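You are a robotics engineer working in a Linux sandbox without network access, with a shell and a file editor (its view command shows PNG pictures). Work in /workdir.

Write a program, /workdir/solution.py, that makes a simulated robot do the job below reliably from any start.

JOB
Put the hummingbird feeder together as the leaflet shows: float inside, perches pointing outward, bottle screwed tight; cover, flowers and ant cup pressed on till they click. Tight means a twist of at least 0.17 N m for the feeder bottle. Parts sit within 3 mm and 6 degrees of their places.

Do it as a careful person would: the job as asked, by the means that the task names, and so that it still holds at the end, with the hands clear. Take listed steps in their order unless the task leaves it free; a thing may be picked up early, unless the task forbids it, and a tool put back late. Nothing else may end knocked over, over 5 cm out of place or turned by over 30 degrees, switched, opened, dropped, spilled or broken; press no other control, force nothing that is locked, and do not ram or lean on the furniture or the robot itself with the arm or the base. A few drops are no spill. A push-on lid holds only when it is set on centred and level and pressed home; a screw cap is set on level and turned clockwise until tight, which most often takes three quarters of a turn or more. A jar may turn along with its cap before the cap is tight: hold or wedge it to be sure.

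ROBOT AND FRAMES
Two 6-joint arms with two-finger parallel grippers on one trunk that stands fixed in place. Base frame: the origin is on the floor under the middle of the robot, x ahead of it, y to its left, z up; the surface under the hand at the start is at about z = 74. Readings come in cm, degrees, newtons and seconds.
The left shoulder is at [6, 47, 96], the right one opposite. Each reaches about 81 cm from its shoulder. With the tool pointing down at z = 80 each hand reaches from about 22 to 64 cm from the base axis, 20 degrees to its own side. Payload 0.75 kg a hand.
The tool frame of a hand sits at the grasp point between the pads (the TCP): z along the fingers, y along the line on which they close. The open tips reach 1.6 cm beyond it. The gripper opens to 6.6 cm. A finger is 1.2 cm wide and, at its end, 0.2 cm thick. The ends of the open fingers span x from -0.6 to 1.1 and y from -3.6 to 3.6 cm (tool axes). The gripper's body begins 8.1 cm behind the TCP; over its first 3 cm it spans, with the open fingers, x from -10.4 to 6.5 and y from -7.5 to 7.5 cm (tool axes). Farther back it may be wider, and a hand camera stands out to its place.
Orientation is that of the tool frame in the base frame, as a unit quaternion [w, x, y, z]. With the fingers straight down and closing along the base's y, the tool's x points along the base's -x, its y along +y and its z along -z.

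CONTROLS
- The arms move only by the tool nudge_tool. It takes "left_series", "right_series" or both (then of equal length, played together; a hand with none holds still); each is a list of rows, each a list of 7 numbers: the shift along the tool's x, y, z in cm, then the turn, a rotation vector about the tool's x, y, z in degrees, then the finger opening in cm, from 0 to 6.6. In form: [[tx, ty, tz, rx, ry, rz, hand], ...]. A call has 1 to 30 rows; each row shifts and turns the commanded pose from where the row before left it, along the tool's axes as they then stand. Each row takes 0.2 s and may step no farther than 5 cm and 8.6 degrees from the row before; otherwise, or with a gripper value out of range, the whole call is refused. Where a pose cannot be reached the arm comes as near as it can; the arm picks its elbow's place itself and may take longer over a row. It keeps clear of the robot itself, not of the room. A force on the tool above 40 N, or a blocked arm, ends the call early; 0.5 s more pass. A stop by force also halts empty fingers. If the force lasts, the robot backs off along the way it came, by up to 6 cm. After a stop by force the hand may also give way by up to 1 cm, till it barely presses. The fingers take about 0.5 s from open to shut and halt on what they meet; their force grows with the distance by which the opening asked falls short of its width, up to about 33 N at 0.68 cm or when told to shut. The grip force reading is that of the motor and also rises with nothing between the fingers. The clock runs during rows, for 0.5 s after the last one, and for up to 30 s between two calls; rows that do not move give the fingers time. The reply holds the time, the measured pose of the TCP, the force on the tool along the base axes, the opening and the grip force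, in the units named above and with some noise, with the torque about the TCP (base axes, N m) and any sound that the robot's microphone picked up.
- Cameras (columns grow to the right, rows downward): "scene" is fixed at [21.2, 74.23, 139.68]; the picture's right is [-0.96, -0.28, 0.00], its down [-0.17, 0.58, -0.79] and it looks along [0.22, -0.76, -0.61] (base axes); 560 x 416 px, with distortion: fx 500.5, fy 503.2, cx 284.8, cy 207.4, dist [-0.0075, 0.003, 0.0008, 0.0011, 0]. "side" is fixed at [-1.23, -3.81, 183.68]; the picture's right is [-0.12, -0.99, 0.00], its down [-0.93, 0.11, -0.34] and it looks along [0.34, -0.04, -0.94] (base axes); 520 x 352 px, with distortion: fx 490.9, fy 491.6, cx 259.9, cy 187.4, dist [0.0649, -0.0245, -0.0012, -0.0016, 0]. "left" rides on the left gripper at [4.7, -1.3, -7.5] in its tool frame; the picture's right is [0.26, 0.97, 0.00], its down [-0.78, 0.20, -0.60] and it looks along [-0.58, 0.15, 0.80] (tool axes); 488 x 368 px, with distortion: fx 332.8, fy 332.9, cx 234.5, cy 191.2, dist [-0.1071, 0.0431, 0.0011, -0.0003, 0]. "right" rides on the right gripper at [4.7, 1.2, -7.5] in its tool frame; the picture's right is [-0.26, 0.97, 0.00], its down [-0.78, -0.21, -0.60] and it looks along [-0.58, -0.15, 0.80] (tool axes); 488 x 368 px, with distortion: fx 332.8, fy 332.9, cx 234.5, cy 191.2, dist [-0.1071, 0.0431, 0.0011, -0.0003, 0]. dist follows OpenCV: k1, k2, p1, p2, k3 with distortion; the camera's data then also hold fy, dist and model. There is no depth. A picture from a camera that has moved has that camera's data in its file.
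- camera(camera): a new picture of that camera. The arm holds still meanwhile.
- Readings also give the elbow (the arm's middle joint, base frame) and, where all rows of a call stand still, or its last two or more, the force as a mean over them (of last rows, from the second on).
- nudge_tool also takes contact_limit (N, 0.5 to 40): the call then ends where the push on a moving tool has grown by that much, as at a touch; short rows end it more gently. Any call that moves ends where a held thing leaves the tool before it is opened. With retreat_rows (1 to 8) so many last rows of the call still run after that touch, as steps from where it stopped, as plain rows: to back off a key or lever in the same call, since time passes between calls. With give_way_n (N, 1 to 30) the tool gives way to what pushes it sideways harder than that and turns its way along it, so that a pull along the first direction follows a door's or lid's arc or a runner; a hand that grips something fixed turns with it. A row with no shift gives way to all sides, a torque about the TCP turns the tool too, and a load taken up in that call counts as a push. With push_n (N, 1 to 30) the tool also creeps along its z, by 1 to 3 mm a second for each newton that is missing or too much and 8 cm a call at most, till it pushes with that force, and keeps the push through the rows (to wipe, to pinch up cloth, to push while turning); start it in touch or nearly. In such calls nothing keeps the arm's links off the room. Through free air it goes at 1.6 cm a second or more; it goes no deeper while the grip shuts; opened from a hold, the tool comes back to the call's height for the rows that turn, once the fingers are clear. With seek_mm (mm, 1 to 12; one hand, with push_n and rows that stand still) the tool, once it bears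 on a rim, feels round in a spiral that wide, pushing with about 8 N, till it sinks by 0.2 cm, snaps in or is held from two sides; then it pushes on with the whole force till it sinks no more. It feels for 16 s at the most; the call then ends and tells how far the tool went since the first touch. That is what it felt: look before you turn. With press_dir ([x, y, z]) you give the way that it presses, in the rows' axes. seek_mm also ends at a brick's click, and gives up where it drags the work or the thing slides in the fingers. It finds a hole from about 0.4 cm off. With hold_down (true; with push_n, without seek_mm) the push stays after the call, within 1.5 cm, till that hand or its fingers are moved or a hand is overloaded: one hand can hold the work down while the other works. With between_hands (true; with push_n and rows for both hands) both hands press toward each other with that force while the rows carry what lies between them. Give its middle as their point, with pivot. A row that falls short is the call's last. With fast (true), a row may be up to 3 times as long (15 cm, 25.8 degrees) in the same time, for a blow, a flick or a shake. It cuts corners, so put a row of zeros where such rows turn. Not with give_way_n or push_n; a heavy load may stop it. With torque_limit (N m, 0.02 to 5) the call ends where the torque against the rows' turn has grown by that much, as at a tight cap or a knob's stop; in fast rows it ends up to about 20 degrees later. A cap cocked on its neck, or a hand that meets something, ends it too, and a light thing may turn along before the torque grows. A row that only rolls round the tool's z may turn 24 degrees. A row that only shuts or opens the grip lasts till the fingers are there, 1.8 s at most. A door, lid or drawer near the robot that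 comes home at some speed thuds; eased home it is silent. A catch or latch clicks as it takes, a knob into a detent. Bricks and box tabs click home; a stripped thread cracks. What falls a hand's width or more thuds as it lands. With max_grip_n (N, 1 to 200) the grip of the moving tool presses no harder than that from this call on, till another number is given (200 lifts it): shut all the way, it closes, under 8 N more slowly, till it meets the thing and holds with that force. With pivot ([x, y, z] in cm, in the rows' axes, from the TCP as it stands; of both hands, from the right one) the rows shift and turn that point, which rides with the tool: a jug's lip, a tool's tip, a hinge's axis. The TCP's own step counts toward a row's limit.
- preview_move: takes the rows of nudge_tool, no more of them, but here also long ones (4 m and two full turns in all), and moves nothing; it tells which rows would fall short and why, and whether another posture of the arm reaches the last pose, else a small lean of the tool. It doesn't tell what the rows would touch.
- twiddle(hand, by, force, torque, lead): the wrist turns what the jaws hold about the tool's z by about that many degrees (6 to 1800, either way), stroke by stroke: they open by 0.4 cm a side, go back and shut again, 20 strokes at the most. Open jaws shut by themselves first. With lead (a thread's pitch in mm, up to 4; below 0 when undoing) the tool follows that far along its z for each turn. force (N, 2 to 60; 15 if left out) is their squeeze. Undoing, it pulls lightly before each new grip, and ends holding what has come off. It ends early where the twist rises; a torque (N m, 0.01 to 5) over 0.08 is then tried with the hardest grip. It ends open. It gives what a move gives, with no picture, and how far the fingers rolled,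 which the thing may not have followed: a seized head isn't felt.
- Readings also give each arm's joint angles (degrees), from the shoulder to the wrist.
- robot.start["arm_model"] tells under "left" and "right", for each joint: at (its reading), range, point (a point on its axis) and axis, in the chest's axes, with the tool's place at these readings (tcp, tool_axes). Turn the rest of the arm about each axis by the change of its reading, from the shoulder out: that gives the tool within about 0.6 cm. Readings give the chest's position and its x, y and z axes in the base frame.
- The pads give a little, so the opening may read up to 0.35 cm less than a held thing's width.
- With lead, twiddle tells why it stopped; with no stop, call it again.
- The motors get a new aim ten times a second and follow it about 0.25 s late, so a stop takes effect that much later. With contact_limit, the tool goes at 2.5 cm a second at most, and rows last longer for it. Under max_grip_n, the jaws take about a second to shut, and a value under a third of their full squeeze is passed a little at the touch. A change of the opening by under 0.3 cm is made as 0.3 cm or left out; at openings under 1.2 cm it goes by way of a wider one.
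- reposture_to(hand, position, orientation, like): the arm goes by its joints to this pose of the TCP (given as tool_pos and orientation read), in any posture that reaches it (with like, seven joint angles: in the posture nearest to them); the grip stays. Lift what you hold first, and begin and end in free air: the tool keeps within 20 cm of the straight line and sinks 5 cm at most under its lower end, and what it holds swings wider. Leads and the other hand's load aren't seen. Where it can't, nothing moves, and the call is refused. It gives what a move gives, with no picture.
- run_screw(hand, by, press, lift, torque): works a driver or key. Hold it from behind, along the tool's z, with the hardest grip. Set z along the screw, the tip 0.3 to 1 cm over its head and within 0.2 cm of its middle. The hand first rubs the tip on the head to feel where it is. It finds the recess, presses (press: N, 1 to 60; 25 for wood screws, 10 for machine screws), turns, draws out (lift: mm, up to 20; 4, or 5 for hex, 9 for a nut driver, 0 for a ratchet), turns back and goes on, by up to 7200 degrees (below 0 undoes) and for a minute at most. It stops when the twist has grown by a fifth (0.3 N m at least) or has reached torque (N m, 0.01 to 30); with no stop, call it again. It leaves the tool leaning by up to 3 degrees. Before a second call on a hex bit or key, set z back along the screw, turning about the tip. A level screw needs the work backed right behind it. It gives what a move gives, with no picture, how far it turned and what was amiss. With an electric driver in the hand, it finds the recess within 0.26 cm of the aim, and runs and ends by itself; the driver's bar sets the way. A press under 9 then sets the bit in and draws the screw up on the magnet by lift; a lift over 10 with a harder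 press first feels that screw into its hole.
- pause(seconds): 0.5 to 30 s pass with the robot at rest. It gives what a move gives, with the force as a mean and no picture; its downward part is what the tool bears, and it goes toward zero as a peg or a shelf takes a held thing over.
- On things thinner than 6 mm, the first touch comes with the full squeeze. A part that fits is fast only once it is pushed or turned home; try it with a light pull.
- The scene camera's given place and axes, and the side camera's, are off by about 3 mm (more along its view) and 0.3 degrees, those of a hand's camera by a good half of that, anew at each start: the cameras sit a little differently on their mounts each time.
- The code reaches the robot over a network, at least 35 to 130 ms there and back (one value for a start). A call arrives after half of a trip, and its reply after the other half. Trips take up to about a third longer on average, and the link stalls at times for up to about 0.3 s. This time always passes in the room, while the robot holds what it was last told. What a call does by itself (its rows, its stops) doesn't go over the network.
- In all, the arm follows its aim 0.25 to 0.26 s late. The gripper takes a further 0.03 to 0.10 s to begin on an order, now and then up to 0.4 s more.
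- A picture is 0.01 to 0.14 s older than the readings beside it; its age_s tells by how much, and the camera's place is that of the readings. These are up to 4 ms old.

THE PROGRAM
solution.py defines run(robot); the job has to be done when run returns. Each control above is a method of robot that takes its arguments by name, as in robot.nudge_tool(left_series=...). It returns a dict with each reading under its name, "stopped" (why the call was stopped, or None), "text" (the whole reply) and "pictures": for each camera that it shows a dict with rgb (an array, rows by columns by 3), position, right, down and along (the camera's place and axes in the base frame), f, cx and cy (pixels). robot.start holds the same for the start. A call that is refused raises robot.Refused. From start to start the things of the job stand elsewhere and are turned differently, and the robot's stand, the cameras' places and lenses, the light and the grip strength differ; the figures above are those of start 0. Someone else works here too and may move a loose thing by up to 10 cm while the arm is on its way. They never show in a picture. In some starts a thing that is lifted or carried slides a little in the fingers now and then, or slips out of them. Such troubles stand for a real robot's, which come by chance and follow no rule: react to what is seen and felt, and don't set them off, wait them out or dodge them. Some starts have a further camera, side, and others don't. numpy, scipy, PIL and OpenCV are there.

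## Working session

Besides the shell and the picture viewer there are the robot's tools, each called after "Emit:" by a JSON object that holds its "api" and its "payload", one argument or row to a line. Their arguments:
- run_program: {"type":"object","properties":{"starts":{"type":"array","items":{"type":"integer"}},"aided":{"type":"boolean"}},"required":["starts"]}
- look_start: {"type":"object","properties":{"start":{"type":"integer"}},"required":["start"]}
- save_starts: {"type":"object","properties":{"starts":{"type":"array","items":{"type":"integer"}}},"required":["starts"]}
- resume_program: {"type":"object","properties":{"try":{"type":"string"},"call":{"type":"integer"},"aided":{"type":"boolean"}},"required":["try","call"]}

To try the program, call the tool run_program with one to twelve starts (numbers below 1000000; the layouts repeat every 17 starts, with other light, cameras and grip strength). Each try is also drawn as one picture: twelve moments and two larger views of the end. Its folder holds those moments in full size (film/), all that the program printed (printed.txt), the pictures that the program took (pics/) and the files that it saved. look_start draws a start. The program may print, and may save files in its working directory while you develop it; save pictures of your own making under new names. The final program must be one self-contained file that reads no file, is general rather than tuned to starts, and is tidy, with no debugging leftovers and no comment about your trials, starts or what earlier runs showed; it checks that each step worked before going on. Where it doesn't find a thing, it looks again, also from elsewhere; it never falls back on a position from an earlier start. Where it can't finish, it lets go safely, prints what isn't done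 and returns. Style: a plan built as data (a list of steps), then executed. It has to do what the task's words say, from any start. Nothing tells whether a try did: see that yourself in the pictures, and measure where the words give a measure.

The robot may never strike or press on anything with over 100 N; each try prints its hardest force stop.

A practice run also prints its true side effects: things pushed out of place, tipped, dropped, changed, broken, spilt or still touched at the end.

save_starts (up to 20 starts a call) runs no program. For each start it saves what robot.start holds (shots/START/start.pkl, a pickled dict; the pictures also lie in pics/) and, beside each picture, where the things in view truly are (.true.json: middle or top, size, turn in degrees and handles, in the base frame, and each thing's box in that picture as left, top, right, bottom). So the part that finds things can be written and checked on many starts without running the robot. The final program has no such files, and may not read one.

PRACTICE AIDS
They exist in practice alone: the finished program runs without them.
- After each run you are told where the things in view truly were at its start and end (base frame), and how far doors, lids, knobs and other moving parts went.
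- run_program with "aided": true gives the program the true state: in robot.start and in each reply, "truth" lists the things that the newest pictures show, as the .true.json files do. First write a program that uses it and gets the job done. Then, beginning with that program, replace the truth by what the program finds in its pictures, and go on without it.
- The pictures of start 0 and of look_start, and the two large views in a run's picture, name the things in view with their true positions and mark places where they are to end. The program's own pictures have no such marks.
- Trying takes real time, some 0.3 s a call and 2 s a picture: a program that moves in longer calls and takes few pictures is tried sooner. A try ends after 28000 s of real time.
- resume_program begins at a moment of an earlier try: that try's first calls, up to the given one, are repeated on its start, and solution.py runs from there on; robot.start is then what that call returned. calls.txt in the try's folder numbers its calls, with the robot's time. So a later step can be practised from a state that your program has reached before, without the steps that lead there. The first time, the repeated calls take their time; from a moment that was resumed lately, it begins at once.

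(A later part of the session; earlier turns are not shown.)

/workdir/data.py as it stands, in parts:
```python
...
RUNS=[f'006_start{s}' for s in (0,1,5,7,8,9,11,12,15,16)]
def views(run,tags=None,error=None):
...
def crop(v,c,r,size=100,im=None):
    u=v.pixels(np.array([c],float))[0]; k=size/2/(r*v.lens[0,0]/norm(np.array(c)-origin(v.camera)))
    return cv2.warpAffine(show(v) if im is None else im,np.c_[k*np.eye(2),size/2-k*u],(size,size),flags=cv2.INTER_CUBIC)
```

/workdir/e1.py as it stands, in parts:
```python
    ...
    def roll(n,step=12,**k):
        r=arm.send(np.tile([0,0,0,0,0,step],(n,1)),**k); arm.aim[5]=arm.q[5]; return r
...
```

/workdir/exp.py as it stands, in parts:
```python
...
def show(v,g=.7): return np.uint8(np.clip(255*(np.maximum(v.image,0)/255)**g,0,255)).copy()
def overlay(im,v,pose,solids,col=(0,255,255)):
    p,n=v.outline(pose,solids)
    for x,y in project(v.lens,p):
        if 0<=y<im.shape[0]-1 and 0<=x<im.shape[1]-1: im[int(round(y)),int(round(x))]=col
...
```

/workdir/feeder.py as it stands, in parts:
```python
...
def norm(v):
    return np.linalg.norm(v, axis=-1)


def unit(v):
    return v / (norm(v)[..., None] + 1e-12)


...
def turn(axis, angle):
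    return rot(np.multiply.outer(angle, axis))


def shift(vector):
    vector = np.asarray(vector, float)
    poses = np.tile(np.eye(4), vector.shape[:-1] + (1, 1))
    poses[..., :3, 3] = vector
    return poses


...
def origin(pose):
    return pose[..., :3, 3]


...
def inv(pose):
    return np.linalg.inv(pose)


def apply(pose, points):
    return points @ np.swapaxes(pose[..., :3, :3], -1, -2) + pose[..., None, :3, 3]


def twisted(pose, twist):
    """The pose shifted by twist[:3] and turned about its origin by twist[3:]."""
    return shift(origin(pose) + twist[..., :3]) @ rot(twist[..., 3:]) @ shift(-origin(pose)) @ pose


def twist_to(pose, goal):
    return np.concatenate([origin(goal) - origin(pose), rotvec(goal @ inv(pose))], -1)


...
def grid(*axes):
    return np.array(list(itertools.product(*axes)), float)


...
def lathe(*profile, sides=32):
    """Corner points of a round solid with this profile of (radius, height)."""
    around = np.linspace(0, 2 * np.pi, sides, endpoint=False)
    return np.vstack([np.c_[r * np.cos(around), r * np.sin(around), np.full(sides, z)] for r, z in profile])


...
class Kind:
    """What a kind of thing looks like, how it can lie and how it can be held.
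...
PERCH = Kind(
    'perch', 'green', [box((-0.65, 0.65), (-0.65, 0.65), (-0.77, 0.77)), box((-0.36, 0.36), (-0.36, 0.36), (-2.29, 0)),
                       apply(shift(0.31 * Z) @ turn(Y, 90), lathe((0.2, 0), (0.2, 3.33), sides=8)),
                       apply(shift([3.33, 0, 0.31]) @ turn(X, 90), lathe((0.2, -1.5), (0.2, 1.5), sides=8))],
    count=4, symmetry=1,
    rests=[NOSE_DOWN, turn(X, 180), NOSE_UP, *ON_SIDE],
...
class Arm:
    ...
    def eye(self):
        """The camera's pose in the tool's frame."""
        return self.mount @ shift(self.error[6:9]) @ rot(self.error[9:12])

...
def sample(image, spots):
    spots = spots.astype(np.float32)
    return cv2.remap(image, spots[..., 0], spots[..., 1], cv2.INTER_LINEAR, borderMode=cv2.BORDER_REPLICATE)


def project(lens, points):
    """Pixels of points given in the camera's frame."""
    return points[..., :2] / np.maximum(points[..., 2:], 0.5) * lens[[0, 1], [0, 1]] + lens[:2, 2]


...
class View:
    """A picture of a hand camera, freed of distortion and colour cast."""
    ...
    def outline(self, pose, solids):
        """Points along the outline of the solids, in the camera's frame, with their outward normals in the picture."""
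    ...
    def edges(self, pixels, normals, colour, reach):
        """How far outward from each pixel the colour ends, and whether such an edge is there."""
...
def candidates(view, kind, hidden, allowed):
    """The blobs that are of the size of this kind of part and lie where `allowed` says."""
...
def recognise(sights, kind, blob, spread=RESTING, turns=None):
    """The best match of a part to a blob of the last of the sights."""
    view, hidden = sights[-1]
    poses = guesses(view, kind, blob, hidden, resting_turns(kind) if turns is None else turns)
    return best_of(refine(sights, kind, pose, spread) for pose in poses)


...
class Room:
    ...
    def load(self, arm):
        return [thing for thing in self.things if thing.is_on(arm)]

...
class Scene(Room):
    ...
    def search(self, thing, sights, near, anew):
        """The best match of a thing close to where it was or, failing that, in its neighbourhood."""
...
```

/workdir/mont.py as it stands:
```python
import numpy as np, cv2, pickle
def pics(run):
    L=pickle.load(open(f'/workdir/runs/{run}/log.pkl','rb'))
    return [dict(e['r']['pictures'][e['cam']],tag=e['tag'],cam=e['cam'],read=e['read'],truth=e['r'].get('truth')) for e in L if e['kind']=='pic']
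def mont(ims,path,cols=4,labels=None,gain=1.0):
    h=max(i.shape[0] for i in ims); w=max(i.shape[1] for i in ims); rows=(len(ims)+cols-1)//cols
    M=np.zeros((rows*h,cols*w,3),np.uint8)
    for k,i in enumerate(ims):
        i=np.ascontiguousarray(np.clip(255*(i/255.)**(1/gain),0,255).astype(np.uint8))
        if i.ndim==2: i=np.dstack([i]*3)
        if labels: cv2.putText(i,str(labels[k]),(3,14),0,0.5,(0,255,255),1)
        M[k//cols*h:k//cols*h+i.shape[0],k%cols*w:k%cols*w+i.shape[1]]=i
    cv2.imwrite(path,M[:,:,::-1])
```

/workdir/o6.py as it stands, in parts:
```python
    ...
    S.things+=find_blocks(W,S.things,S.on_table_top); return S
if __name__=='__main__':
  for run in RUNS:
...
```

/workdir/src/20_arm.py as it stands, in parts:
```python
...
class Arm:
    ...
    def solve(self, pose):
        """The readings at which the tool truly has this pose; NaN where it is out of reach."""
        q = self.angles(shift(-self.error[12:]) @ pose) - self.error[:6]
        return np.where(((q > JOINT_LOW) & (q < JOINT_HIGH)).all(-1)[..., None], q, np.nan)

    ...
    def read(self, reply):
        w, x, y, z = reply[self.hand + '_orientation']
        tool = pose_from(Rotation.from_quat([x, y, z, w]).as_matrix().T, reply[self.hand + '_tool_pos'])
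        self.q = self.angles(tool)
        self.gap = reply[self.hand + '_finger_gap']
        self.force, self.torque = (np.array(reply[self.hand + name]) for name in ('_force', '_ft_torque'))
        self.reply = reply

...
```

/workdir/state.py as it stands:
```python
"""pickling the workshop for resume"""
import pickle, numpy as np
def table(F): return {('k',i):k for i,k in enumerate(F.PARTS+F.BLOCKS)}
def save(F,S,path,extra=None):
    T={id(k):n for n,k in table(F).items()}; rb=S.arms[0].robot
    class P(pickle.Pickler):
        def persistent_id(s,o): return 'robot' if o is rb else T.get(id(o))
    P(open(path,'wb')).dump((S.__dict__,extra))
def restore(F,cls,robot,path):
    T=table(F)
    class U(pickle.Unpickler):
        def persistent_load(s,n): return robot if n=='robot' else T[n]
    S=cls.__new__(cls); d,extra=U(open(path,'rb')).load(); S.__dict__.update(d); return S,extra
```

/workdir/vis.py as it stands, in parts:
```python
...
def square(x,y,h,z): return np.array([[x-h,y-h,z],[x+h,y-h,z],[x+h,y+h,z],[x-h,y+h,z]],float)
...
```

View /workdir/view/a.png

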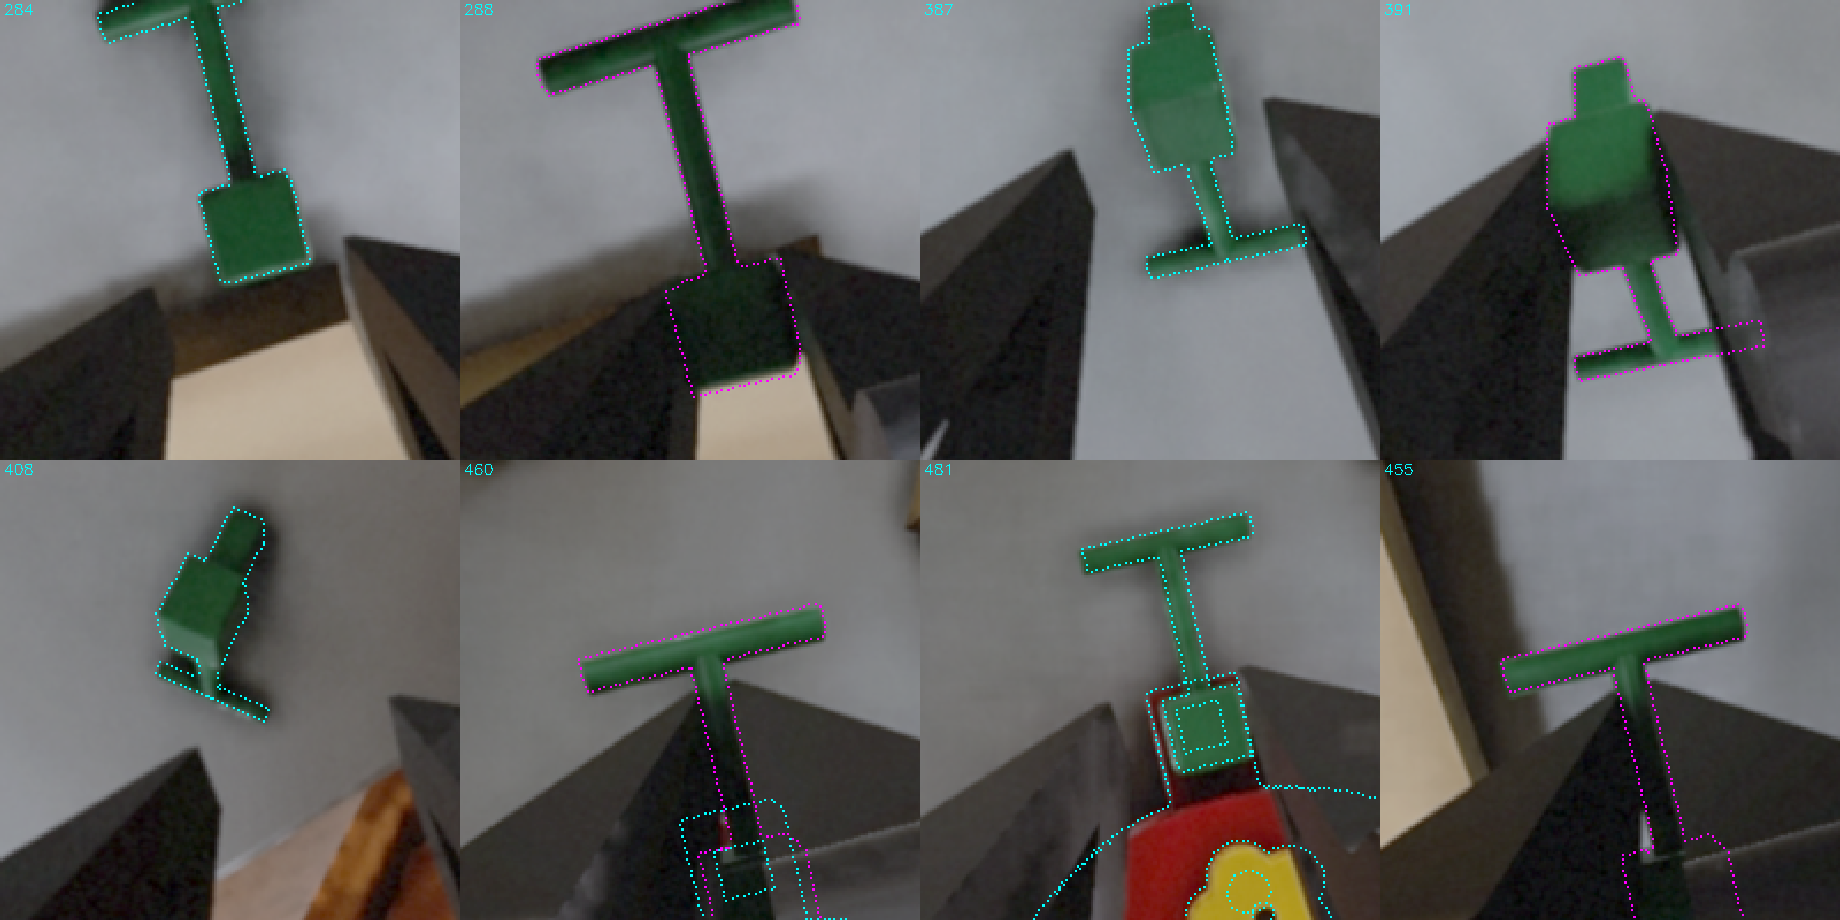

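```bash
cd /workdir; cat > rv.py <<'E'
"""views of a run made with exp.full: views_of(run, calls) -> Views with the run's calibration"""
from data import *
import state
def views_of(run,want=lambda n:True):
    ns=sorted(int(f.split('_')[-1][:-4]) for f in glob.glob(f'runs/{run}/state_*.pkl')); S,_=state.restore(F,Assembler,None,f'runs/{run}/state_{[n for n in ns if n>0][0]}.pkl')
    arms={a.hand:a for a in S.arms}; files=sorted(f for f in glob.glob(f'runs/{run}/pics/*.png') if not os.path.basename(f).startswith('000')); i=0; out={}
    files.sort(key=lambda f:int(os.path.basename(f).split('_')[0]))
    for n,name,k,q,tag in load(run):
        if name=='camera':
            h=k['camera']; f=files[i]; i+=1
            if want(n):
                import copy; a=copy.copy(arms[h]); v=View(a,dict(q['pictures'][h],rgb=cv2.imread(f)[...,::-1])); v.n=n; out[n]=v
        elif 'left_tool_pos' in q:
            for a in arms.values(): a.read(q)
    return out,S
def logged(run,pattern):
    import re
    return sorted({int(l[1:].split()[0]) for l in open(f'runs/{run}/log.txt') if re.search(pattern,l) and l[0]=='['})
E
cat > sh1.py <<'E'
from rv import *
from scipy.optimize import least_squares
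def bevel(xs,ys,zs,b):
    lo,hi=np.array([xs,ys,zs],float).T; c=grid(*np.c_[lo+b,hi-b]); d=np.vstack([np.eye(3),-np.eye(3),unit(grid((-1,1),(-1,1),(-1,1)))]+[np.roll(unit(grid((-1,1),(-1,1),[0])),k,1) for k in range(3)])
    return (c[:,None]+b*d).reshape(-1,3)
def perch(t):
    a,h,b,p,pb,rz,rr,tx,tl,tr=t
    return [bevel((-a,a),(-a,a),(-h,h),b),bevel((-p,p),(-p,p),(-2.3,0),pb),apply(shift(rz*Z)@turn(Y,90),lathe((rr,0),(rr,tx),sides=12)),apply(shift([tx,0,rz])@turn(X,90),lathe((tr,-tl),(tr,tl),sides=12))]
def sd(lens,T,solids,pts):
    out=[]
    for s in solids:
        px=project(lens,apply(T,s)); h=px[cv2.convexHull(np.float32(px),returnPoints=False).ravel()]; e=np.roll(h,-1,0)-h; k=norm(e)>1e-3
        n=unit(e[k][:,::-1]*[1,-1]); out.append((pts@n.T-(h[k]*n).sum(1)).max(1))
    return np.min(out,0)
def targets(v,kind,pose,hidden,reach=3):
    out=[]
    for colour,solids in((kind.colour,kind.solids),*kind.patches.items()):
        P,N=v.outline(pose,solids); px=project(v.lens,P); o,f=v.edges(px,N,colour,reach); t=px+N*o[:,None]; f&=sample(hidden,t[:,None])[:,0]==0; out.append(t[f])
    return out
def bundle(data,build,t0,sig):
    t=np.array(t0,float); d=0.; poses=[p for v,p,h,sp in data]; p0=list(poses)
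    for it in range(6):
        kind=build(t); H=np.diag(np.r_[1/np.square(sig),1.]); g=np.r_[(np.array(t0)-t)/np.square(sig),-d]; keep=[]; allr=[]
        for i,(v,_,hid,sp) in enumerate(data):
            T=targets(v,kind,poses[i],hid,4 if it<2 else 3); E=inv(v.camera)
            def res(kind,pose): return np.concatenate([sd(v.lens,E@pose,s,p) for s,p in zip([kind.solids]+list(kind.patches.values()),T) if len(p)])
            if it==0 or i==0: kinds=[build(t+.01*e) for e in np.eye(len(t))]
            r=res(kind,poses[i]); Jt=np.array([(res(k,poses[i])-r)/.01 for k in kinds]+[-np.ones(len(r))]).T; Jp=np.array([(res(kind,twisted(poses[i],e*.01))-r)/.01 for e in np.eye(6)]).T; r=r-d
            w=1/(1+(r/.7)**2)*min(1,40/len(r))/.25; A=(Jp.T*w)@Jp+np.diag(1/np.square(sp)); B=(Jp.T*w)@Jt; b=-(Jp.T*w)@r-twist_to(p0[i],poses[i])/np.square(sp)
            H+=(Jt.T*w)@Jt-B.T@np.linalg.solve(A,B); g+=-(Jt.T*w)@r-B.T@np.linalg.solve(A,b); keep.append((A,B,b)); allr.append(r)
        s=np.linalg.solve(H,g); t+=s[:-1]; d+=s[-1]
        poses=[twisted(p,np.linalg.solve(A,b-B@s)) for p,(A,B,b) in zip(poses,keep)]
        print(it,t.round(3),'px bias %.2f'%d,'med|r| %.2f'%np.median(abs(np.concatenate(allr))))
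    print('sd',np.sqrt(np.diag(np.linalg.inv(H))).round(3)); return t,poses
if __name__=='__main__':
    np.set_printoptions(precision=3)
    data=[]
    for run in('016_start6','016_start13'):
        ns=logged(run,'locate perch True'); V,S=views_of(run,lambda n:n in ns)
        for v in V.values():
            for blob in candidates(v,PERCH,v.blocked,lambda s:norm(s-origin(v.camera))<24):
                m=recognise([(v,v.blocked)],PERCH,blob)
                if m.score>.72: data.append((v,m.pose,v.blocked,np.array([1,1,.15,2,2,10])))
    for run in RUNS[:6]:
        for v in views(run,['perch'])[0]:
            for blob in candidates(v,PERCH,v.blocked,lambda s:norm(s-origin(v.camera))<24):
                m=recognise([(v,v.blocked)],PERCH,blob)
                if m.score>.72: data.append((v,m.pose,v.blocked,np.array([1,1,.15,2,2,10])))
    print(len(data))
    t,poses=bundle(data,lambda t:Kind('p','green',perch(t)),[.7,.8,.1,.4,.08,.3,.2,3.3,1.5,.2],[.03,.03,.1,.1,.1,.1,.05,.03,.02,.05])
    print(np.percentile([np.degrees(np.arcsin(-p[2,0])) for p in poses if p[2,2]>.5],[10,30,50,70,90]))
E
time python sh1.py
```

```text
80
0 [0.688 0.8   0.113 0.395 0.085 0.313 0.205 3.309 1.503 0.211] px bias -0.06 med|r| 0.56
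1 [0.684 0.798 0.115 0.391 0.083 0.315 0.205 3.309 1.503 0.211] px bias -0.04 med|r| 0.31
2 [0.682 0.796 0.112 0.39  0.084 0.317 0.205 3.308 1.503 0.211] px bias -0.04 med|r| 0.26
3 [0.682 0.796 0.112 0.39  0.082 0.318 0.206 3.31  1.503 0.211] px bias -0.04 med|r| 0.26
4 [0.682 0.795 0.111 0.39  0.086 0.318 0.205 3.309 1.503 0.21 ] px bias -0.03 med|r| 0.26
5 [0.682 0.795 0.112 0.389 0.082 0.318 0.205 3.309 1.503 0.21 ] px bias -0.02 med|r| 0.26
sd [0.003 0.005 0.007 0.004 0.01  0.006 0.003 0.006 0.004 0.003 0.066]
[37.452 37.662 37.797 38.015 38.466]
real	0m13.859s
user	0m13.310s
sys	0m0.373s
```

```bash
cd /workdir; cat > sh2.py <<'E'
from sh1 import *
np.set_printoptions(precision=3)
def bottle(t):
    nr,nl,r1,r2,z2,R,z3,z4,r5,z5,r6,z6,dr,dz0,dz1,sr=t
    return Kind('b','pink',[lathe((r1,nl),(r2,z2),(R,z3),(R,z4),(r5,z5),(r6,z6))],patches={'red':[lathe((dr,dz0),(dr,dz1)),lathe((sr,11.7),(sr,12.62),(sr-.08,12.7),sides=16)],'white':[lathe((nr,0),(nr,nl))]})
data=[]
for run in [p.split('/')[1] for p in sorted(glob.glob('runs/017_*'))]+['016_start13']:
    ns=logged(run,'locate bottle True|sits bottle'); V,S=views_of(run,lambda n:n in ns)
    for v in V.values():
        for blob in candidates(v,BOTTLE,v.blocked,lambda s:norm(s-origin(v.camera))<36):
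            m=recognise([(v,v.blocked)],BOTTLE,blob,KNOWN)
            if m.score>.68: data.append((v,m.pose,v.blocked,np.array([1,1,.3,2,2,1])))
for run in RUNS:
    for v in views(run,['bottle'])[0]:
        for blob in candidates(v,BOTTLE,v.blocked,lambda s:norm(s-origin(v.camera))<34):
            m=recognise([(v,v.blocked)],BOTTLE,blob,KNOWN)
            if m.score>.68: data.append((v,m.pose,v.blocked,np.array([1,1,.3,2,2,1])))
print(len(data))
t,poses=bundle(data,bottle,[1.27,2.25,1.27,2.25,3.3,2.58,3.8,10.9,2.35,11.3,1.55,11.7,1.56,11.5,11.72,.49],[.1,.1,.2,.2,.05,.03,.2,.2,.2,.05,.2,.2,.1,.2,.2,.1])
print(np.array([[p[2,2],p[2,3]] for p in poses]).round(2).tolist())
k=bottle(t); ims=[]
for (v,_,_,_),p in list(zip(data,poses))[::max(1,len(data)//8)][:8]:
    im=show(v)
    for s in [k.solids]+list(k.patches.values()): overlay(im,v,p,s)
    ims.append(crop(v,apply(p,k.looks.centre)[0],7,400,im))
mont(ims,'view/a.png',4,['']*8)
E
time python sh2.py
```

```text
36
0 [ 1.246  2.163  1.18   2.256  3.313  2.569  3.833 10.853  2.285 11.324  1.488 11.708  1.559 11.561 11.679  0.483] px bias 0.24 med|r| 0.62
1 [ 1.235  2.133  1.141  2.253  3.312  2.565  3.863 10.835  2.26  11.337  1.448 11.717  1.558 11.588 11.665  0.479] px bias 0.34 med|r| 0.49
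2 [ 1.225  2.115  1.112  2.256  3.319  2.56   3.886 10.817  2.243 11.34   1.442 11.712  1.555 11.604 11.656  0.475] px bias 0.43 med|r| 0.44
3 [ 1.223  2.103  1.096  2.256  3.319  2.56   3.911 10.808  2.234 11.345  1.448 11.706  1.556 11.61  11.651  0.475] px bias 0.44 med|r| 0.45
4 [ 1.222  2.098  1.093  2.273  3.337  2.56   3.93  10.803  2.234 11.345  1.471 11.697  1.557 11.615 11.65   0.475] px bias 0.45 med|r| 0.44
5 [ 1.22   2.095  1.089  2.277  3.34   2.56   3.95  10.799  2.234 11.342  1.467 11.696  1.556 11.613 11.648  0.473] px bias 0.46 med|r| 0.45
sd [0.007 0.013 0.021 0.026 0.032 0.006 0.025 0.01  0.01  0.013 0.063 0.024 0.005 0.012 0.008 0.008 0.118]
[[1.0, 74.06], [1.0, 74.04], [1.0, 73.98], [1.0, 73.97], [1.0, 74.08], [1.0, 74.06], [1.0, 74.12], [1.0, 74.12], [1.0, 74.0], [1.0, 74.02], [-0.03, 76.82], [-0.03, 76.7], [0.03, 76.37], [0.03, 76.43], [1.0, 74.07], [-0.07, 76.37], [1.0, 74.05], [0.02, 76.6], [-0.03, 76.98], [1.0, 74.12], [1.0, 74.07], [0.02, 76.44], [0.03, 76.36], [1.0, 74.12], [1.0, 74.14], [0.0, 76.55], [0.02, 76.43], [1.0, 74.01], [1.0, 74.08], [1.0, 74.03], [1.0, 74.16], [-0.0, 76.67], [0.04, 76.47], [0.03, 76.4], [0.01, 76.61], [-0.01, 76.65]]
real	0m13.085s
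user	0m12.810s
sys	0m0.145s
```

View /workdir/view/a.png

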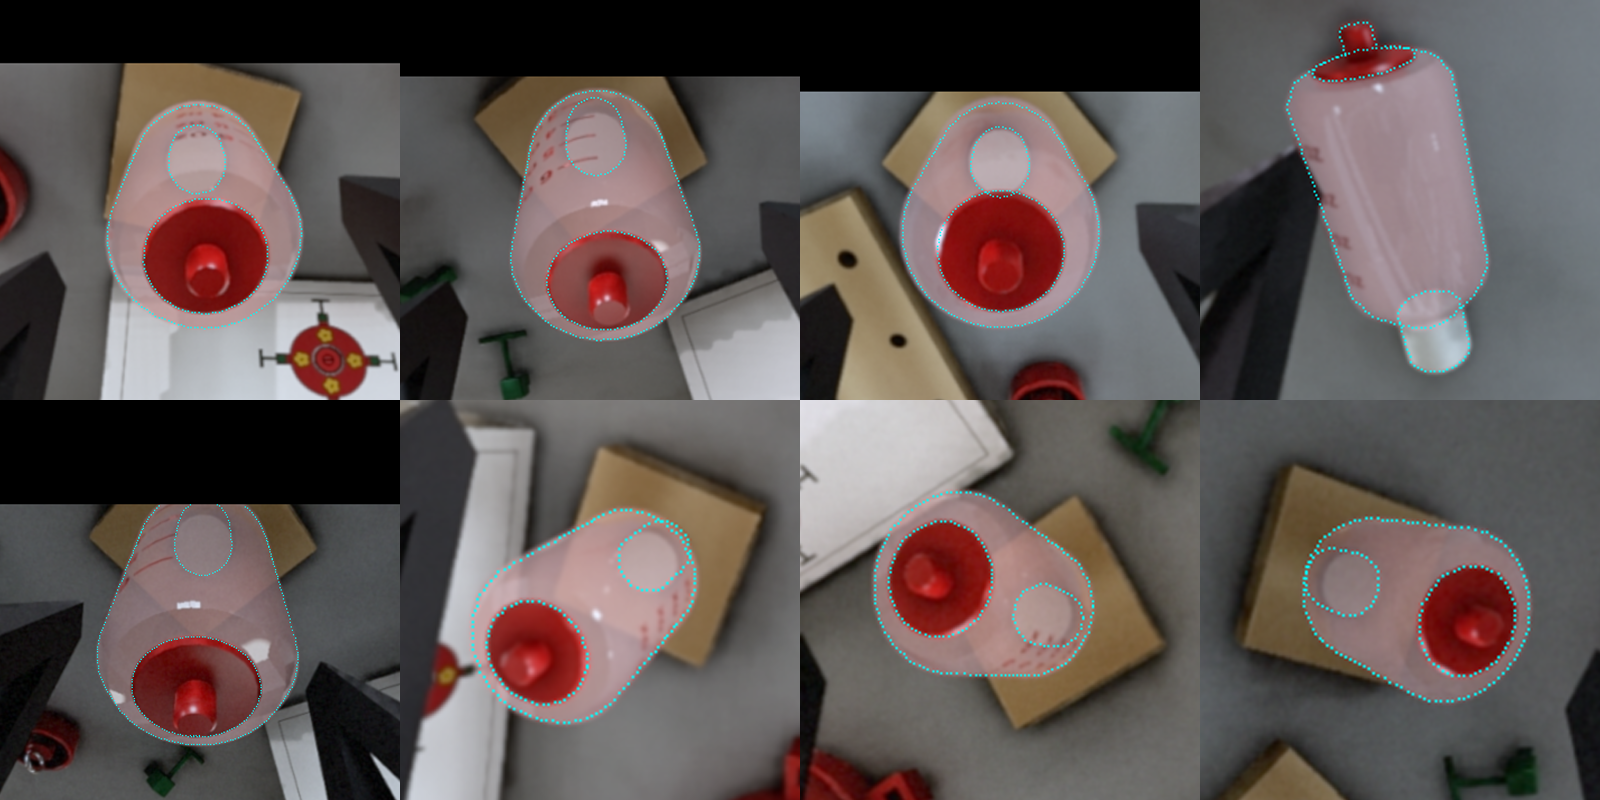

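```bash
cd /workdir; ls; wc -l src/*.py; cat build.sh; cat ed.py; cat exp.py
```

```text
__pycache__
a.txt
b.txt
build.sh
c1.py
cal1.py
cal2.py
cal_004_start13.pkl
cl.py
cov.py
data.py
dev.py
e1.py
ed.py
ex.py
exp.py
fake.py
feeder.py
fr1.py
fr2.py
fr3.py
g1.py
g2.py
g3.py
geo.py
k1.py
k2.py
k3.py
lib.py
mont.py
o1.py
o2.py
o3.py
o4.py
o5.py
o6.py
o7.py
o8.py
ov.py
p1.py
pics
plot.py
rp.py
runs
rv.py
scratch
sets.pkl
sh1.py
sh2.py
shots
solution.py
src
start0
state.py
t1.py
tools_up.py
view
vis.py
  139 src/00_geometry.py
  148 src/10_parts.py
  215 src/20_arm.py
  197 src/30_vision.py
  196 src/35_recognition.py
   50 src/40_calibration.py
  114 src/50_room.py
  189 src/60_scene.py
  202 src/70_planner.py
  144 src/80_skills.py
  245 src/90_assembly.py
 1839 total
#!/bin/sh
cd /workdir; python - <<'P'
import glob
open('feeder.py','w').write('\n\n\n'.join(open(f).read().strip('\n') for f in sorted(glob.glob('src/*.py')))+'\n')
P
python -c "import feeder" && wc -l feeder.py
def sub(f,a,b):
    f=f if '/' in f or not f[0].isdigit() else [g for g in __import__('glob').glob('/workdir/src/*.py') if g.split('/')[-1].startswith(f)][0]
    s=open(f).read(); assert s.count(a)==1,(f,a,s.count(a)); open(f,'w').write(s.replace(a,b))
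def between(f,a,b,new):
    f=f if '/' in f or not f[0].isdigit() else [g for g in __import__('glob').glob('/workdir/src/*.py') if g.split('/')[-1].startswith(f)][0]
    s=open(f).read(); assert s.count(a)==1,(f,a,s.count(a)); i=s.index(a); j=s.index(b,i+1) if b else len(s); open(f,'w').write(s[:i]+new+s[j:])
"""helpers for experiments on the robot"""
import os; os.environ['OMP_NUM_THREADS']=os.environ['OPENBLAS_NUM_THREADS']='1'
import sys; sys.path.insert(0,'/workdir')
from dev import *
import feeder as F, state, traceback
from feeder import *
def show(v,g=.7): return np.uint8(np.clip(255*(np.maximum(v.image,0)/255)**g,0,255)).copy()
def overlay(im,v,pose,solids,col=(0,255,255)):
    p,n=v.outline(pose,solids)
    for x,y in project(v.lens,p):
        if 0<=y<im.shape[0]-1 and 0<=x<im.shape[1]-1: im[int(round(y)),int(round(x))]=col
def instrument(cls,P):
    """log calls of the main methods; save overlays of each picture with the state after it was used"""
    os.makedirs('ov',exist_ok=True); last=[]
    def draw(S):
        if last:
            v,n=last[0]; im=show(v)
            for t in S.things:
                if t.kind not in BLOCKS and norm(t.centre-origin(v.camera))<45 and apply(inv(v.camera),t.centre)[0,2]>3:
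                    pose=v.arm.tool(v.q)@inv(v.arm.pose)@t.pose if t.is_on(v.arm) else t.pose
                    for sol in [t.kind.solids]+list(t.kind.patches.values()): overlay(im,v,pose,sol,(255,0,255) if t.is_on(v.arm) else (0,255,255))
            cv2.imwrite('ov/%03d.png'%n,im[...,::-1])
    def wrap(name):
        f=getattr(cls,name)
        def g(S,*a,**k):
            th=next((x for x in a if isinstance(x,Thing)),None); before=th.pose if th else None
            r=f(S,*a,**k)
            if name=='photograph': last[:]=[(r,P.n)]; draw(S)
            elif name=='search': F.SCORE='score %.2f share %.2f pts %d'%(r.score,r.share,r.points)
            elif name in('next_move','better_site'):
                m=r; tl=lambda T:round(angle_between(axis_of(T),-Z))
                P.note('MOVE',name,'%.1f'%m.cost,*((m.thing.kind.name,m.arm.hand,'w',m.grip.width,'tilts',tl(m.thing.pose@m.grasp),tl(m.goal@m.grasp),'from',m.thing.centre,'up',m.thing.pose[2,:3],'to',origin(m.goal),'RELAY' if m.rest is not None else '') if m.arm else ()))
            else:
                P.note(name,th.kind.name,r if name!='sits' else round(r,2),twist_to(before,th.pose),F.SCORE if name=='locate' else F.LAST); draw(S)
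            return r
        setattr(cls,name,g)
    for n in ('photograph','locate','measure_held','sits','search','next_move','better_site'): wrap(n)
    F.SCORE=F.LAST=''; ofit=F.fit
    def fit(*a,**k):
        m=ofit(*a,**k); F.LAST='share %.2f pts %d'%(m.share,m.points); return m
    F.fit=fit
    osink=cls.sink; olean=Arm.lean; trace=[]
    def lean(s,goal,force):
        olean(s,goal,force)
        if trace: trace.append('%d:%.2f,%.2f,%.2f/%.0f'%(force,*(-s.miss(trace[0])),s.force[2]))
    Arm.lean=lean
    def sink(arm,home,depth,force):
        trace[:]=[home]
        try: r=osink(arm,home,depth,force); P.note('SINK %.2f snapped %s'%(r,arm.snapped),' '.join(trace[1:])); return r
        finally: trace.clear()
    cls.sink=staticmethod(sink); ostroke=cls.stroke
    def stroke(arm):
        r=ostroke(arm); P.note('STROKE %.0f %.2f z %.2f'%(*r,arm.pose[2,3])); return r
    cls.stroke=staticmethod(stroke); ogrip=Arm.grip
    def grip(s,o):
        ogrip(s,o)
        if o==0: P.note('grip',s.hand,s.gap,s.force,s.reply[s.hand+'_grasp_force'])
    Arm.grip=grip
    osend=Arm.send
    def send(s,rows,**k):
        r=osend(s,rows,**k)
        odd={a:b for a,b in r.items() if not a.startswith(('left_','right_','chest','left joints allow','right joints allow')) and a not in('text','pictures','clock','truth','stops so far') and not a.startswith('stopped in') and b is not None}
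        if odd and odd!={'heard':'snap'}: P.note('  send',s.hand,len(rows),{a:(np.round(b,2) if a=='press_dir' else b) for a,b in k.items()},'gap',s.gap,'F',r[s.hand+'_force'],'T',r[s.hand+'_ft_torque'],odd)
        return r
    Arm.send=send
def rel(S,thing):
    """thing in the feeder's frame"""
    T=inv(S.feeder.pose)@thing.pose; return np.r_[origin(T),rotvec(T)]
def checkpoint(S,P,name,extra=None):
    state.save(F,S,f'state_{P.n}.pkl',extra); P.note('CHECKPOINT',name,P.n)

def resumed(cls,P,run,n):
    S,extra=state.restore(F,cls,P,f'/workdir/runs/{run}/state_{n}.pkl'); P.n=n; return S,extra

def full(robot,resume=None,first=None):
    """the plan with checkpoints; resume=(run,call)"""
    P=Proxy(robot); instrument(Assembler,P); S=Assembler(P); i0=0
    if resume: S,i0=resumed(Assembler,P,*resume)
    def pr(*a): P.note('PRINT',*a)
    F.print=pr; osucc=F.succeeds
    def succeeds(robot,action,*a):
        r=osucc(robot,action,*a)
        if not r: state.save(F,S,f'trouble_{P.n}.pkl',i)
        return r
    F.succeeds=succeeds
    try:
        for i,step in list(enumerate(PLAN))[i0 if first is None else first:]:
            P.note('STEP',i,step.name); state.save(F,S,f'state_{P.n}.pkl',i)
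            if not carry_out(P,S,step): P.note('FAILED'); print('FAILED',step.name); succeeds(P,S.withdraw); return
            if i==0: P.note('found',[(t.kind.name[:3],*t.centre[:2].round().tolist()) for t in S.things])
        P.note('DONE'); print('done')
    except Exception: P.note(traceback.format_exc()); print('CRASH')
```

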